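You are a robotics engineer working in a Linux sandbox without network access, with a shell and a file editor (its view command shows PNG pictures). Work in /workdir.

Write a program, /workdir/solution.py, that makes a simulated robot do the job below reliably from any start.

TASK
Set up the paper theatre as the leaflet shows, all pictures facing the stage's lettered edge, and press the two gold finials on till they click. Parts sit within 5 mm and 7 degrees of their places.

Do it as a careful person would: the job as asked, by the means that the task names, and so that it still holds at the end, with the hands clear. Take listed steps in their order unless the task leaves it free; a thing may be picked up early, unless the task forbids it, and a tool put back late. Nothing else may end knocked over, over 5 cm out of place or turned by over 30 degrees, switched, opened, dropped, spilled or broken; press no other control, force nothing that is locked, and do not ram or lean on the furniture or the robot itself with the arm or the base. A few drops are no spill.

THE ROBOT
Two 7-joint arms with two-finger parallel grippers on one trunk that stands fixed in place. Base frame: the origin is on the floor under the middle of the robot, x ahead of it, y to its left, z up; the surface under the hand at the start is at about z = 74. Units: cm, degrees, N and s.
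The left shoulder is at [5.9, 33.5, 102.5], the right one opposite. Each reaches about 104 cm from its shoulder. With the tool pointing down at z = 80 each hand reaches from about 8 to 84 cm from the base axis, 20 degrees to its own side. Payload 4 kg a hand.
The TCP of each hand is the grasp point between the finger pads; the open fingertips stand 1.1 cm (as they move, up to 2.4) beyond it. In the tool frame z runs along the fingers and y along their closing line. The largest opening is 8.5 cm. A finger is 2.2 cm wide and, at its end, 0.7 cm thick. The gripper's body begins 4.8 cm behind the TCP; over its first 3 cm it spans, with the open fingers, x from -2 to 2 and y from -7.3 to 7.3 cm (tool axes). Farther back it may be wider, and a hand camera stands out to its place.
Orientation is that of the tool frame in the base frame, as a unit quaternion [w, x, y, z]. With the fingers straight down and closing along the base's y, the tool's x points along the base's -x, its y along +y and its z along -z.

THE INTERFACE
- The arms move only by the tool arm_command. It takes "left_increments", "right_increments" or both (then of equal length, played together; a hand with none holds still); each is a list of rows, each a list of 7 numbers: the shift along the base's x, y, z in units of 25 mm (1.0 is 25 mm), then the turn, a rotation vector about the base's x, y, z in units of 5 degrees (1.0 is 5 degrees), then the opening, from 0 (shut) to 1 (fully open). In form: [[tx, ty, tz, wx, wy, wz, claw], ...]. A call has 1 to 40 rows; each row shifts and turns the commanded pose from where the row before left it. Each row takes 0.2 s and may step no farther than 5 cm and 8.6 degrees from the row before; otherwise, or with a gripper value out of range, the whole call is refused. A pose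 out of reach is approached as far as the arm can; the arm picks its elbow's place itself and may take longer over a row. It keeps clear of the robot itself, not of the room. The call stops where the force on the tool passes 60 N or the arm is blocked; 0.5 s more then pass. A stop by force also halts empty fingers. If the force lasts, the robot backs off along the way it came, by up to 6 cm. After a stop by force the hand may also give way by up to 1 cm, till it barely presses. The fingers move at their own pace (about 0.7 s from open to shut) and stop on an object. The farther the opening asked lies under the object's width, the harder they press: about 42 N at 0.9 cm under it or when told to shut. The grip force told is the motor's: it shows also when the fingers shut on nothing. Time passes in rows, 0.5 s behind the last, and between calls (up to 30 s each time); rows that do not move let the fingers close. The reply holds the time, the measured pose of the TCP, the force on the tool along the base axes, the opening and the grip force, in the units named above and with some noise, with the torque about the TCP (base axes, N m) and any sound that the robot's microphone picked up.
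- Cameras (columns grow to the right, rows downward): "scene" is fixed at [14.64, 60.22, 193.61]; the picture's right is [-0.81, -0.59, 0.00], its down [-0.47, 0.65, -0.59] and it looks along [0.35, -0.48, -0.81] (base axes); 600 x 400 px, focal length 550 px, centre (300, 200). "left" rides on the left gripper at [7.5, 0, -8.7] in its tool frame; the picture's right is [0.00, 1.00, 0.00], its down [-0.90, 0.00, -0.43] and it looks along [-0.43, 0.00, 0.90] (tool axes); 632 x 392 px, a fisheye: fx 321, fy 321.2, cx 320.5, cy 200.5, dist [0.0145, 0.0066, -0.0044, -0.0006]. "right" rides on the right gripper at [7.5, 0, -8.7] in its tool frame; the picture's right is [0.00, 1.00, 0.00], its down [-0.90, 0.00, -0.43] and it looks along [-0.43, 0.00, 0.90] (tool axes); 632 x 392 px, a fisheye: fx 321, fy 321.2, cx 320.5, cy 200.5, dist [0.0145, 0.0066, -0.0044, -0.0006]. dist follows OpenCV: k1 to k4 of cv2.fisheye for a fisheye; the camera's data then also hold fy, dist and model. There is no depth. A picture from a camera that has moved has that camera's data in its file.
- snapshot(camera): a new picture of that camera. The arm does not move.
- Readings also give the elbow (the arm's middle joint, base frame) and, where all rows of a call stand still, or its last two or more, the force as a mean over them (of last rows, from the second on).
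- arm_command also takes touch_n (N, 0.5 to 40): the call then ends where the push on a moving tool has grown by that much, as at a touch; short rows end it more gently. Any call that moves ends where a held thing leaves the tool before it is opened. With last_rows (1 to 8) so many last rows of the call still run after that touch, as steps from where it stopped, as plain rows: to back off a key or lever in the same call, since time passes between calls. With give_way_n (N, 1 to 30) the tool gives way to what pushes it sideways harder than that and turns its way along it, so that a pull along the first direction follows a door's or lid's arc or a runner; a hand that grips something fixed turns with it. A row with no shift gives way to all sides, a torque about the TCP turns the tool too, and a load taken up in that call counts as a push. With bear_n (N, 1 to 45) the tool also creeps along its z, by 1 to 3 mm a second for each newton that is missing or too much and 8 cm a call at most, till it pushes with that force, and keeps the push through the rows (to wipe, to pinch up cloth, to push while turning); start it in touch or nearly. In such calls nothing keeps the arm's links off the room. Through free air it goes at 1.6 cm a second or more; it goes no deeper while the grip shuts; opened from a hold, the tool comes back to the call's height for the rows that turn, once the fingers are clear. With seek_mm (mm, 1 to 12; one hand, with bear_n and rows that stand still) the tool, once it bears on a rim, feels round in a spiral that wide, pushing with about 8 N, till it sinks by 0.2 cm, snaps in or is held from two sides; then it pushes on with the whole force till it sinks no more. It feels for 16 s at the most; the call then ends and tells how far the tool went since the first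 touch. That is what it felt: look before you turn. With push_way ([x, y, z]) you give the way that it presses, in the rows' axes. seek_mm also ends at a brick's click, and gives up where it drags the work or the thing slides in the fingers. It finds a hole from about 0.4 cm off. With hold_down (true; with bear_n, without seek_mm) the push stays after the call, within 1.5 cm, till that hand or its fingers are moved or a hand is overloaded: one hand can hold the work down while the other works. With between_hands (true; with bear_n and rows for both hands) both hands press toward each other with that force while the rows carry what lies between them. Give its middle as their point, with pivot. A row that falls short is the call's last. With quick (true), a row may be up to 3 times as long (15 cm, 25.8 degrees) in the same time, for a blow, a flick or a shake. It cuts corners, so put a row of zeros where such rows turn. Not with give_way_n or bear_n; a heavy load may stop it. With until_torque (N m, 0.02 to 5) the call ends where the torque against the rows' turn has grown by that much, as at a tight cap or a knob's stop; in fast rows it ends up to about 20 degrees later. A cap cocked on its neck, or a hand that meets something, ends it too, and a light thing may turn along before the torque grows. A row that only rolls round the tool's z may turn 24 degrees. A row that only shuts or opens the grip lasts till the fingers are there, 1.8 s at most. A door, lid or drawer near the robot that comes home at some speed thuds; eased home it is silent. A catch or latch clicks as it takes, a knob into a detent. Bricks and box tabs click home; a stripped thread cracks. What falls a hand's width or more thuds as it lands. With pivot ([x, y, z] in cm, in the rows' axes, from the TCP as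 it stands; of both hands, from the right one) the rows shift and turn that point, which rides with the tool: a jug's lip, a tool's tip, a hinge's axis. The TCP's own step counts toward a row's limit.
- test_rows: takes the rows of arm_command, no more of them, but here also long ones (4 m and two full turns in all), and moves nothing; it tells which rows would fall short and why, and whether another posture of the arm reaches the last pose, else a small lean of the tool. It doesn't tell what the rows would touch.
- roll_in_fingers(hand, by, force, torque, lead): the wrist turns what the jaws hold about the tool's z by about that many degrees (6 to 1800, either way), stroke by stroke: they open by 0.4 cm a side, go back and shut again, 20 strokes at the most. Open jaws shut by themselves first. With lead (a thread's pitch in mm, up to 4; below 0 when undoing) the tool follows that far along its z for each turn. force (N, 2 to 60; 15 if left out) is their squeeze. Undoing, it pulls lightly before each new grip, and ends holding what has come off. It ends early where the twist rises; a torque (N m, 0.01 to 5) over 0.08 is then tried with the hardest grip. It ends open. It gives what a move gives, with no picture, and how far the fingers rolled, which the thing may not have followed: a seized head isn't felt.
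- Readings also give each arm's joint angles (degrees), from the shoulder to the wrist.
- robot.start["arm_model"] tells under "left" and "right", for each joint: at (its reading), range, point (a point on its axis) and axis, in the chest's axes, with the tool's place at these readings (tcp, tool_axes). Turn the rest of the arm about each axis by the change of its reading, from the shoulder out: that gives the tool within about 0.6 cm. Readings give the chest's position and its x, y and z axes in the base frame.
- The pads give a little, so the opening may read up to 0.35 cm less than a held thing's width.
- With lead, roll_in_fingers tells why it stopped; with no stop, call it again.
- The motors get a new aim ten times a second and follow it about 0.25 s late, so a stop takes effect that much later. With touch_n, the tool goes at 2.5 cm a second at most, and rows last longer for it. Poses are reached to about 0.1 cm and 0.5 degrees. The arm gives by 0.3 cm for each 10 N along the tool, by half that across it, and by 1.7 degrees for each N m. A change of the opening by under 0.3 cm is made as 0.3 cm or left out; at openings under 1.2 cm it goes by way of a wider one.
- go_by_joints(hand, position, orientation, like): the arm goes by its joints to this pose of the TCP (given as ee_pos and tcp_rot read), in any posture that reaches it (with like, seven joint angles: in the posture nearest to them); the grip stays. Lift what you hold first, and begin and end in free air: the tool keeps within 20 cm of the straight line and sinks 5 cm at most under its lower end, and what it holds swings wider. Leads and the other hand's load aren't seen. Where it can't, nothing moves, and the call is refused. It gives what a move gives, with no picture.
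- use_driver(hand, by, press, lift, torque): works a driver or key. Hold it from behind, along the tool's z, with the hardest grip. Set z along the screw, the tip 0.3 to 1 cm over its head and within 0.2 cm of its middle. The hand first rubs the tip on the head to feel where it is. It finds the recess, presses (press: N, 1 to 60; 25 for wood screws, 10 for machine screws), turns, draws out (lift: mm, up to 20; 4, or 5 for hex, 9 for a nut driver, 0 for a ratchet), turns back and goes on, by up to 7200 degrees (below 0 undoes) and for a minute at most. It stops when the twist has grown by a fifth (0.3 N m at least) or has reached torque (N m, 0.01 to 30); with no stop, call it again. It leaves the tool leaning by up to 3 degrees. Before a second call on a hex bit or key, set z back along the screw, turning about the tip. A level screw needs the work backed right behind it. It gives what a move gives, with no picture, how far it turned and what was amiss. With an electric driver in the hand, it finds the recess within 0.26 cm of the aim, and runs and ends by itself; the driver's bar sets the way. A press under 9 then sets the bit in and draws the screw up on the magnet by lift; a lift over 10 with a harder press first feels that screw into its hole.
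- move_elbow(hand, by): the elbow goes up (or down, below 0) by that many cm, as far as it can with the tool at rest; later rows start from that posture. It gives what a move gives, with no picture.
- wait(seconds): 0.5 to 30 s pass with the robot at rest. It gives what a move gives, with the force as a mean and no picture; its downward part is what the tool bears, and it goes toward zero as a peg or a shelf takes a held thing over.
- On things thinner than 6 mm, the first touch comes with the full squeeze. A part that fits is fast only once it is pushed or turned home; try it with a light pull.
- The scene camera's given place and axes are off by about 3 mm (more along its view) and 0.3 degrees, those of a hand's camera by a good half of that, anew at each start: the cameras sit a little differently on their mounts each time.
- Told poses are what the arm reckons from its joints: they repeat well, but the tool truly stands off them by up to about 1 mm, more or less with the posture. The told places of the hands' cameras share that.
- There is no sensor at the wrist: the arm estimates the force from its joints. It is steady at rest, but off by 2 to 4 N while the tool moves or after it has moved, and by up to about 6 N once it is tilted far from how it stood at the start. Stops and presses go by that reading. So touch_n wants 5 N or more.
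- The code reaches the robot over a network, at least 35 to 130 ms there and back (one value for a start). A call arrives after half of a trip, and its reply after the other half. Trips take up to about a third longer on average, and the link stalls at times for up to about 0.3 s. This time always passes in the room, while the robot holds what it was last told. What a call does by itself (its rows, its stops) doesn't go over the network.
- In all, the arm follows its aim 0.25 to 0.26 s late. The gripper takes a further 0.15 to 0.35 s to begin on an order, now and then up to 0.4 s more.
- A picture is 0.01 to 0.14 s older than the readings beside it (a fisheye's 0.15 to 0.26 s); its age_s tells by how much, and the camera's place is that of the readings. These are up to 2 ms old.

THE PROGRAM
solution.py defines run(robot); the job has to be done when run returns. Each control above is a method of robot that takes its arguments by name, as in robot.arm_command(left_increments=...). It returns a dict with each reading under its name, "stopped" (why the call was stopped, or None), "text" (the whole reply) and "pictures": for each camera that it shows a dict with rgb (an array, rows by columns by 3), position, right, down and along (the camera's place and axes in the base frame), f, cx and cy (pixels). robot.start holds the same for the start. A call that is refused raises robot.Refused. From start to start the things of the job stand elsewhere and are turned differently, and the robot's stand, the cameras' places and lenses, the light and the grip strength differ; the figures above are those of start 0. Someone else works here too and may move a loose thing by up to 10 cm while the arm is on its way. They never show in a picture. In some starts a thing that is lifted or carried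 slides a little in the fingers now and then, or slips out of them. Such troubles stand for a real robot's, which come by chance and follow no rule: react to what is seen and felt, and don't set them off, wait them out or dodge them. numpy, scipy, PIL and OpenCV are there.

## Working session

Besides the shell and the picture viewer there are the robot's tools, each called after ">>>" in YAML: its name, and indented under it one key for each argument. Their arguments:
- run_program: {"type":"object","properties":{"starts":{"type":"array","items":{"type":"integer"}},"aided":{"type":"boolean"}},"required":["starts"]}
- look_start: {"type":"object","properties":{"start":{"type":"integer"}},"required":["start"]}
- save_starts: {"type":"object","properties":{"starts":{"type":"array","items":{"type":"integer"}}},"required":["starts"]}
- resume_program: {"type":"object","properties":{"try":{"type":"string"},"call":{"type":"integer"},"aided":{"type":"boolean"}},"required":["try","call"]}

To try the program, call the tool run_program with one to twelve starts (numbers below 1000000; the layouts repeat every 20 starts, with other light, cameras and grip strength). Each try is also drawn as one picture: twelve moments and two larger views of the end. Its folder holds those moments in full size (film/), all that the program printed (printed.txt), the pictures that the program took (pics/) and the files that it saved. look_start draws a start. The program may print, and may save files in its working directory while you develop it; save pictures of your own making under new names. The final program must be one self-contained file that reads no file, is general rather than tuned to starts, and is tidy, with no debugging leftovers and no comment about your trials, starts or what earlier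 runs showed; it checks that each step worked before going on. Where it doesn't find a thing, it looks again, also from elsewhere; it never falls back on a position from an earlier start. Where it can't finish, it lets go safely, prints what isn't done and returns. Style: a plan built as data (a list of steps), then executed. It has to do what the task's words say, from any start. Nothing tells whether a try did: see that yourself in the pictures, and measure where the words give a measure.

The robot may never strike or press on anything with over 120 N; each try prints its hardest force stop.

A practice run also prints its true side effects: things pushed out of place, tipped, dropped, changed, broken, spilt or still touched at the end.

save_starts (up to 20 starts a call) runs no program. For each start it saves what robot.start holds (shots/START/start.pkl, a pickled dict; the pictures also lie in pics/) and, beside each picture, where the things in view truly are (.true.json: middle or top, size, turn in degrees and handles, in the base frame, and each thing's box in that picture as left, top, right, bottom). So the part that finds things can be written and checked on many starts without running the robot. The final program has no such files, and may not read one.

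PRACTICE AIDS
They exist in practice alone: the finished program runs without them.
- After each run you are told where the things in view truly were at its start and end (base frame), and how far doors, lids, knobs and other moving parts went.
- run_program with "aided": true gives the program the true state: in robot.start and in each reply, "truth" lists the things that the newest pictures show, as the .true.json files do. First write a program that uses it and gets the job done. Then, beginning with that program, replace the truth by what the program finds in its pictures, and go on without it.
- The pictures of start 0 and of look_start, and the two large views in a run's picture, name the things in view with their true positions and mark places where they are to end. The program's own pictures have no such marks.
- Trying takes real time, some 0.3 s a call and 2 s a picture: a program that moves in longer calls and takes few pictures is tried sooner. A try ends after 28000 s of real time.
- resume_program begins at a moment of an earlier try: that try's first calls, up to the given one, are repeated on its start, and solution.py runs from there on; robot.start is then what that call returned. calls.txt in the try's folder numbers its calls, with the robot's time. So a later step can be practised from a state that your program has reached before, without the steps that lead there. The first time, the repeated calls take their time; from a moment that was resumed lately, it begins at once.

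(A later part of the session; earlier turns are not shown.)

View /workdir/tmp/a.png

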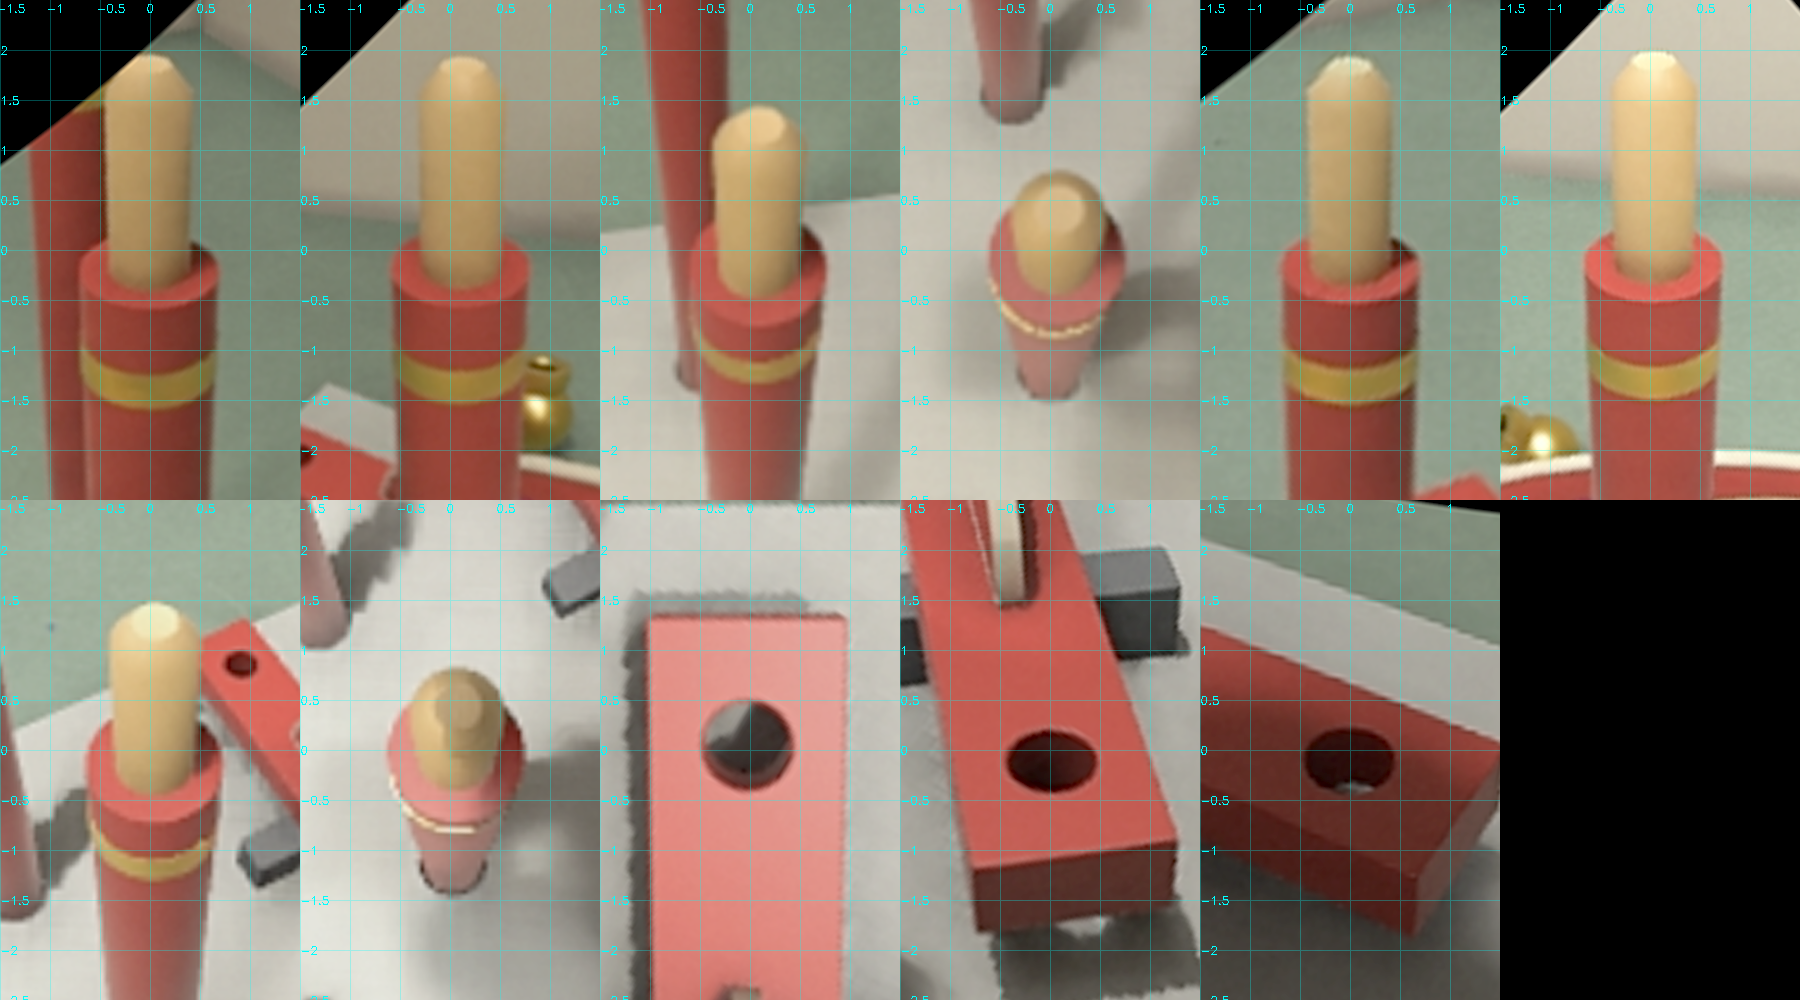

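```bash
cd /workdir && ls && wc -l src/* && cat build.sh && cat src/a_geometry.py src/b_hand.py
```

```text
__pycache__
base.py
build.sh
cam.py
ed.py
ex1.py
ex2.py
fake.py
kin.py
lib.py
mont.py
pics
runs
shots
solution.py
src
start0
tmp
truth.py
  143 src/a_geometry.py
  140 src/b_hand.py
  298 src/c_vision.py
  326 src/d_parts.py
  293 src/e_motion.py
  170 src/f_looking.py
  163 src/g_skills.py
   43 src/h_plan.py
  141 src/z_debug.py
 1717 total
#!/bin/bash
# build.sh [extra files...]: joins the sources into solution.py
cd /workdir && cat src/[a-h]_*.py "$@" > solution.py && python3 -m py_compile solution.py
"""Sets up the paper theatre: cut-outs into their slots, then posts, arch and finials.

Lengths are in cm and angles in degrees, in the robot's base frame unless a name says otherwise.
A pose is a 4 x 4 matrix. Every part has its own frame with z up and its picture facing -y.
"""
from collections import namedtuple
from functools import cache, partial
from heapq import heappop, heappush
from itertools import islice, product

import cv2
import numpy as np
from scipy.optimize import least_squares
from scipy.spatial.transform import Rotation

HANDS = ("left", "right")
OTHER = {"left": "right", "right": "left"}
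UP = np.array([0.0, 0.0, 1.0])


class Trouble(Exception):
    """A step can't go on the way it was begun."""


# ---------------------------------------------------------------- geometry

def turn(axis, degrees):
    """The rotation about the x (0), y (1) or z (2) axis, as a pose."""
    c, s = np.cos(np.radians(degrees)), np.sin(np.radians(degrees))
    i, j = (axis + 1) % 3, (axis + 2) % 3
    pose = np.eye(4)
    pose[i, i], pose[i, j], pose[j, i], pose[j, j] = c, -s, s, c
    return pose


def shift(x=0.0, y=0.0, z=0.0):
    pose = np.eye(4)
    pose[:3, 3] = x, y, z
    return pose


def placed(x, y, z, yaw=0.0):
    return shift(x, y, z) @ turn(2, yaw)


def raised(pose, height):
    return shift(z=height) @ pose


def nudge(six):
    """The pose made of a shift and a rotation vector in degrees."""
    pose = shift(*six[:3])
    pose[:3, :3] = cv2.Rodrigues(np.radians(np.asarray(six[3:], float)))[0]
    return pose


def inverse(pose):
    back = np.eye(4)
    back[:3, :3] = pose[:3, :3].T
    back[:3, 3] = -pose[:3, :3].T @ pose[:3, 3]
    return back


def apply(pose, points):
    return np.asarray(points, float) @ pose[:3, :3].T + pose[:3, 3]


def rotvec(matrix):
    return np.degrees(cv2.Rodrigues(np.ascontiguousarray(matrix[:3, :3]))[0].ravel())


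def yaw_of(pose):
    return np.degrees(np.arctan2(pose[1, 0], pose[0, 0]))


def wrap(degrees):
    return (degrees + 180.0) % 360.0 - 180.0


def norm(vectors):
    return np.linalg.norm(vectors, axis=-1)


def unit(vectors):
    return vectors / (norm(vectors)[..., None] + 1e-12)


def gap(one, other):
    """How far two poses lie apart: (cm, degrees)."""
    return norm(one[:3, 3] - other[:3, 3]), norm(rotvec(inverse(one) @ other))


class Boxes:
    """A set of oriented boxes."""

    def __init__(self, poses=(), halves=()):
        self.poses = np.array(poses, float).reshape(-1, 4, 4)
        self.halves = np.array(halves, float).reshape(-1, 3)

    @classmethod
    def spanning(cls, *spans):
        """Upright boxes from (x0, x1, y0, y1, z0, z1)."""
        spans = np.array(spans, float).reshape(-1, 3, 2)
        return cls([shift(*middle) for middle in spans.mean(2)], np.abs(np.diff(spans)) / 2)

    def __add__(self, other):
        return Boxes(np.concatenate([self.poses, other.poses]), np.concatenate([self.halves, other.halves]))

    def moved(self, pose):
        return Boxes(pose @ self.poses, self.halves)

    def _local(self, points):
        return (points[None] - self.poses[:, None, :3, 3]) @ self.poses[:, :3, :3]

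    def distance(self, points):
        """The least distance of any point from any box, below 0 inside."""
        if not len(points) or not len(self.poses):
            return np.inf
        beyond = np.abs(self._local(points)) - self.halves[:, None]
        deepest = beyond.max(2).min()
        return deepest if deepest < 0 else np.sqrt((np.maximum(beyond, 0) ** 2).sum(2).min())

    def hide(self, eye, points, margin=0.15):
        """Which points have a box between them and the eye."""
        if not len(self.poses):
            return np.zeros(len(points), bool)
        origin = self._local(eye[None])
        way = self._local(points) - origin
        way[np.abs(way) < 1e-9] = 1e-9
        half = self.halves[:, None] + margin
        low, high = (-half - origin) / way, (half - origin) / way
        enter, leave = np.minimum(low, high).max(2), np.maximum(low, high).min(2)
        return ((enter < leave) & (enter > 0) & (enter < 1)).any(0)

    def outline(self, spacing=2.0):
        """Points along the boxes' edges."""
        points = [np.zeros((0, 3))]
        for pose, half in zip(self.poses, self.halves):
            for axis, a, b in product(range(3), (-1, 1), (-1, 1)):
                along = np.linspace(-1, 1, int(2 * half[axis] / spacing) + 2)
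                edge = np.roll(np.stack([along, a + 0 * along, b + 0 * along], 1), axis, 1)
                points.append(apply(pose, edge * half))
        return np.concatenate(points)


# ---------------------------------------------------------------- the hand and the arm

def tool_pose(aim):
    """An aim is (x, y, z, yaw, tilt, lean). Tilt swings the tool about its closing line, lean across it."""
    return shift(*aim[:3]) @ turn(2, aim[3]) @ turn(0, aim[5]) @ turn(1, 180 - aim[4])


def aim_of(pose):
    yaw, lean = np.arctan2(-pose[0, 1], pose[1, 1]), np.arcsin(np.clip(pose[2, 1], -1, 1))
    return np.array([*pose[:3, 3], *np.degrees([yaw, np.arctan2(-pose[2, 0], -pose[2, 2]), lean])])


def pose_of(position, quaternion):
    pose = shift(*position)
    pose[:3, :3] = Rotation.from_quat(np.roll(quaternion, -1)).as_matrix()
    return pose


def pose_from_axes(position, axes):
    pose = shift(*position)
    pose[:3, :3] = Rotation.from_matrix(np.transpose(axes)).as_matrix()
    return pose


def finger_swing(opening):
    return np.arcsin((opening / 2 - 0.55) / 5.75)


def fingertip(opening):
    """How far the fingertips stand beyond the TCP."""
    return 2.42 + 5.75 * (np.cos(finger_swing(opening)) - 1)


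def strut(start, end, half_width, half_thickness):
    """A box between two points (y, z) of the tool's closing plane."""
    way = np.subtract(end, start)
    pose = shift(0, *(np.add(start, end) / 2)) @ turn(0, np.degrees(np.arctan2(way[1], way[0])))
    return Boxes([pose], [(half_width, norm(way) / 2 + 0.3, half_thickness)])


class Gripper:
    """The bulk of a hand in its tool frame, at one opening."""

    known = {}

    def __init__(self, opening):
        a, tip = opening / 2, fingertip(opening)
        drive = np.radians(40) - finger_swing(opening)
        knuckle = (3.06 + 3.15 * np.cos(drive) + 0.38 * np.sin(drive), -8.3 + 3.15 * np.sin(drive) - 0.38 * np.cos(drive))
        finger = (Boxes.spanning((-0.85, 0.85, a, a + 0.7, tip - 1, tip), (-1.1, 1.1, a, a + 0.7, tip - 1, tip - 0.25),
                                 (-1.1, 1.1, a, a + 1.35, tip - 3.7, tip - 0.65),
                                 (-1.55, 1.55, a + 0.15, a + 1.7, tip - 5.6, tip - 3.7))
                  + strut((a + 2.55, tip - 5.05), knuckle, 1.4, 0.6)
                  + strut((a + 0.9, tip - 4.4), (1.32, -7.7), 1.95, 0.6) + strut((3.06, -8.3), knuckle, 1.2, 0.7))
        self.fingers = finger + finger.moved(turn(2, 180))
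        self.body = Boxes.spanning((-2, 2, -3.5, 3.5, -8, -4.8), (-3.8, 3.8, -4.4, 4.4, -15, -7.8),
                                   (-4.7, 4.7, -4.7, 4.7, -35, -15), (3, 11, -2.6, 2.6, -14, -7),
                                   (0, 9.5, -5, 5, -21, -14))
        self.boxes = self.fingers + self.body
        self.points = self.boxes.outline(2.5)

    @classmethod
    def at(cls, opening):
        opening = round(float(np.clip(opening, 0, 8.5)), 1)
        if opening not in cls.known:
            cls.known[opening] = cls(opening)
        return cls.known[opening]


class Chain:
    """An arm's joints. It follows a tool pose with the least joint motion, as the robot does."""

    def __init__(self, model, chest):
        self.zero, self.limits = np.radians(model["at"]), np.radians(model["range"])
        self.points, self.axes = apply(chest, model["point"]), unit(np.array(model["axis"]) @ chest[:3, :3].T)
        self.tool = chest @ pose_from_axes(model["tcp"], model["tool_axes"])
        self.cross = np.array([np.cross(np.eye(3), axis) for axis in self.axes])
        self.shoulder, self.roll_sense = self.points[1], -np.sign(self.axes[6] @ self.tool[:3, 2])
        self.wrist = apply(inverse(self.tool), self.points[5])
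        self.length = norm(self.points[3] - self.points[1]) + norm(self.points[5] - self.points[3])

    def forward(self, joints):
        """The tool's pose, and each joint's place and axis."""
        angles = (joints - self.zero)[:, None, None]
        moves = np.tile(np.eye(4), (7, 1, 1))
        moves[:, :3, :3] += np.sin(angles) * self.cross + (1 - np.cos(angles)) * self.cross @ self.cross
        moves[:, :3, 3] = self.points - (moves[:, :3, :3] @ self.points[..., None])[..., 0]
        for index in range(1, 7):
            moves[index] = moves[index - 1] @ moves[index]
        places = (moves[:, :3, :3] @ self.points[..., None])[..., 0] + moves[:, :3, 3]
        return moves[6] @ self.tool, places, (moves[:, :3, :3] @ self.axes[..., None])[..., 0]

    def spare(self, pose):
        """How much farther the arm could stretch at this tool pose."""
        return self.length - norm(apply(pose, self.wrist) - self.shoulder)

    def drawn_in(self, pose, spare):
        """The pose, leant by up to 8 degrees and then moved toward the shoulder till the arm has so much to spare."""
        for _ in range(2):
            excess, stretch = spare - self.spare(pose), apply(inverse(pose), self.shoulder) - self.wrist
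            if excess <= 0:
                return pose
            axis = np.cross(self.wrist, unit(stretch))
            pose = pose @ nudge((0, 0, 0, *unit(axis) * min(4, np.degrees(excess / norm(axis)))))
        stretch = apply(pose, self.wrist) - self.shoulder
        excess = norm(stretch[:2]) - np.sqrt(max((self.length - spare) ** 2 - stretch[2] ** 2, 0))
        return shift(*(-max(excess, 0) * unit(stretch[:2]))) @ pose

    def follow(self, joints, pose):
        """The joints after a short move to this pose (None if it isn't reached) and the joints' places."""
        for _ in range(12):
            tool, places, axes = self.forward(joints)
            error = np.concatenate([(pose[:3, 3] - tool[:3, 3]) / 100, np.radians(rotvec(pose @ inverse(tool)))])
            if np.abs(error).max() < 8e-4:
                return joints, places
            arms = (tool[:3, 3] - places) / 100
            jacobian = np.concatenate([axes[:, [1, 2, 0]] * arms[:, [2, 0, 1]] - axes[:, [2, 0, 1]] * arms[:, [1, 2, 0]], axes], 1).T
            change = jacobian.T @ np.linalg.solve(jacobian @ jacobian.T + 2e-5 * np.eye(6), error)
            joints = joints + change * min(1.0, 0.15 / np.abs(change).max())
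        return None, places

    def sag(self, joints):
        """How much higher the elbow could stand with the tool at rest."""
        shoulder, elbow, wrist = self.forward(joints)[1][1::2]
        line = unit(wrist - shoulder)
        out = elbow - shoulder - (elbow - shoulder) @ line * line
        return norm(out) * norm(line[:2]) - out[2]

    def room(self, joints):
        """How many degrees the joints have left, the elbow's stretch apart."""
        left = np.minimum(joints - self.limits[:, 0], self.limits[:, 1] - joints)
        left[3] = self.limits[3, 1] - joints[3] if joints[3] > self.limits[3, 0] else 0.0
        return np.degrees(left.min())


def along_links(places):
    """Points along the upper arm and the forearm."""
    return np.concatenate([np.linspace(places[1], places[3], 7)[2:-1], np.linspace(places[3], places[5], 6)])
```

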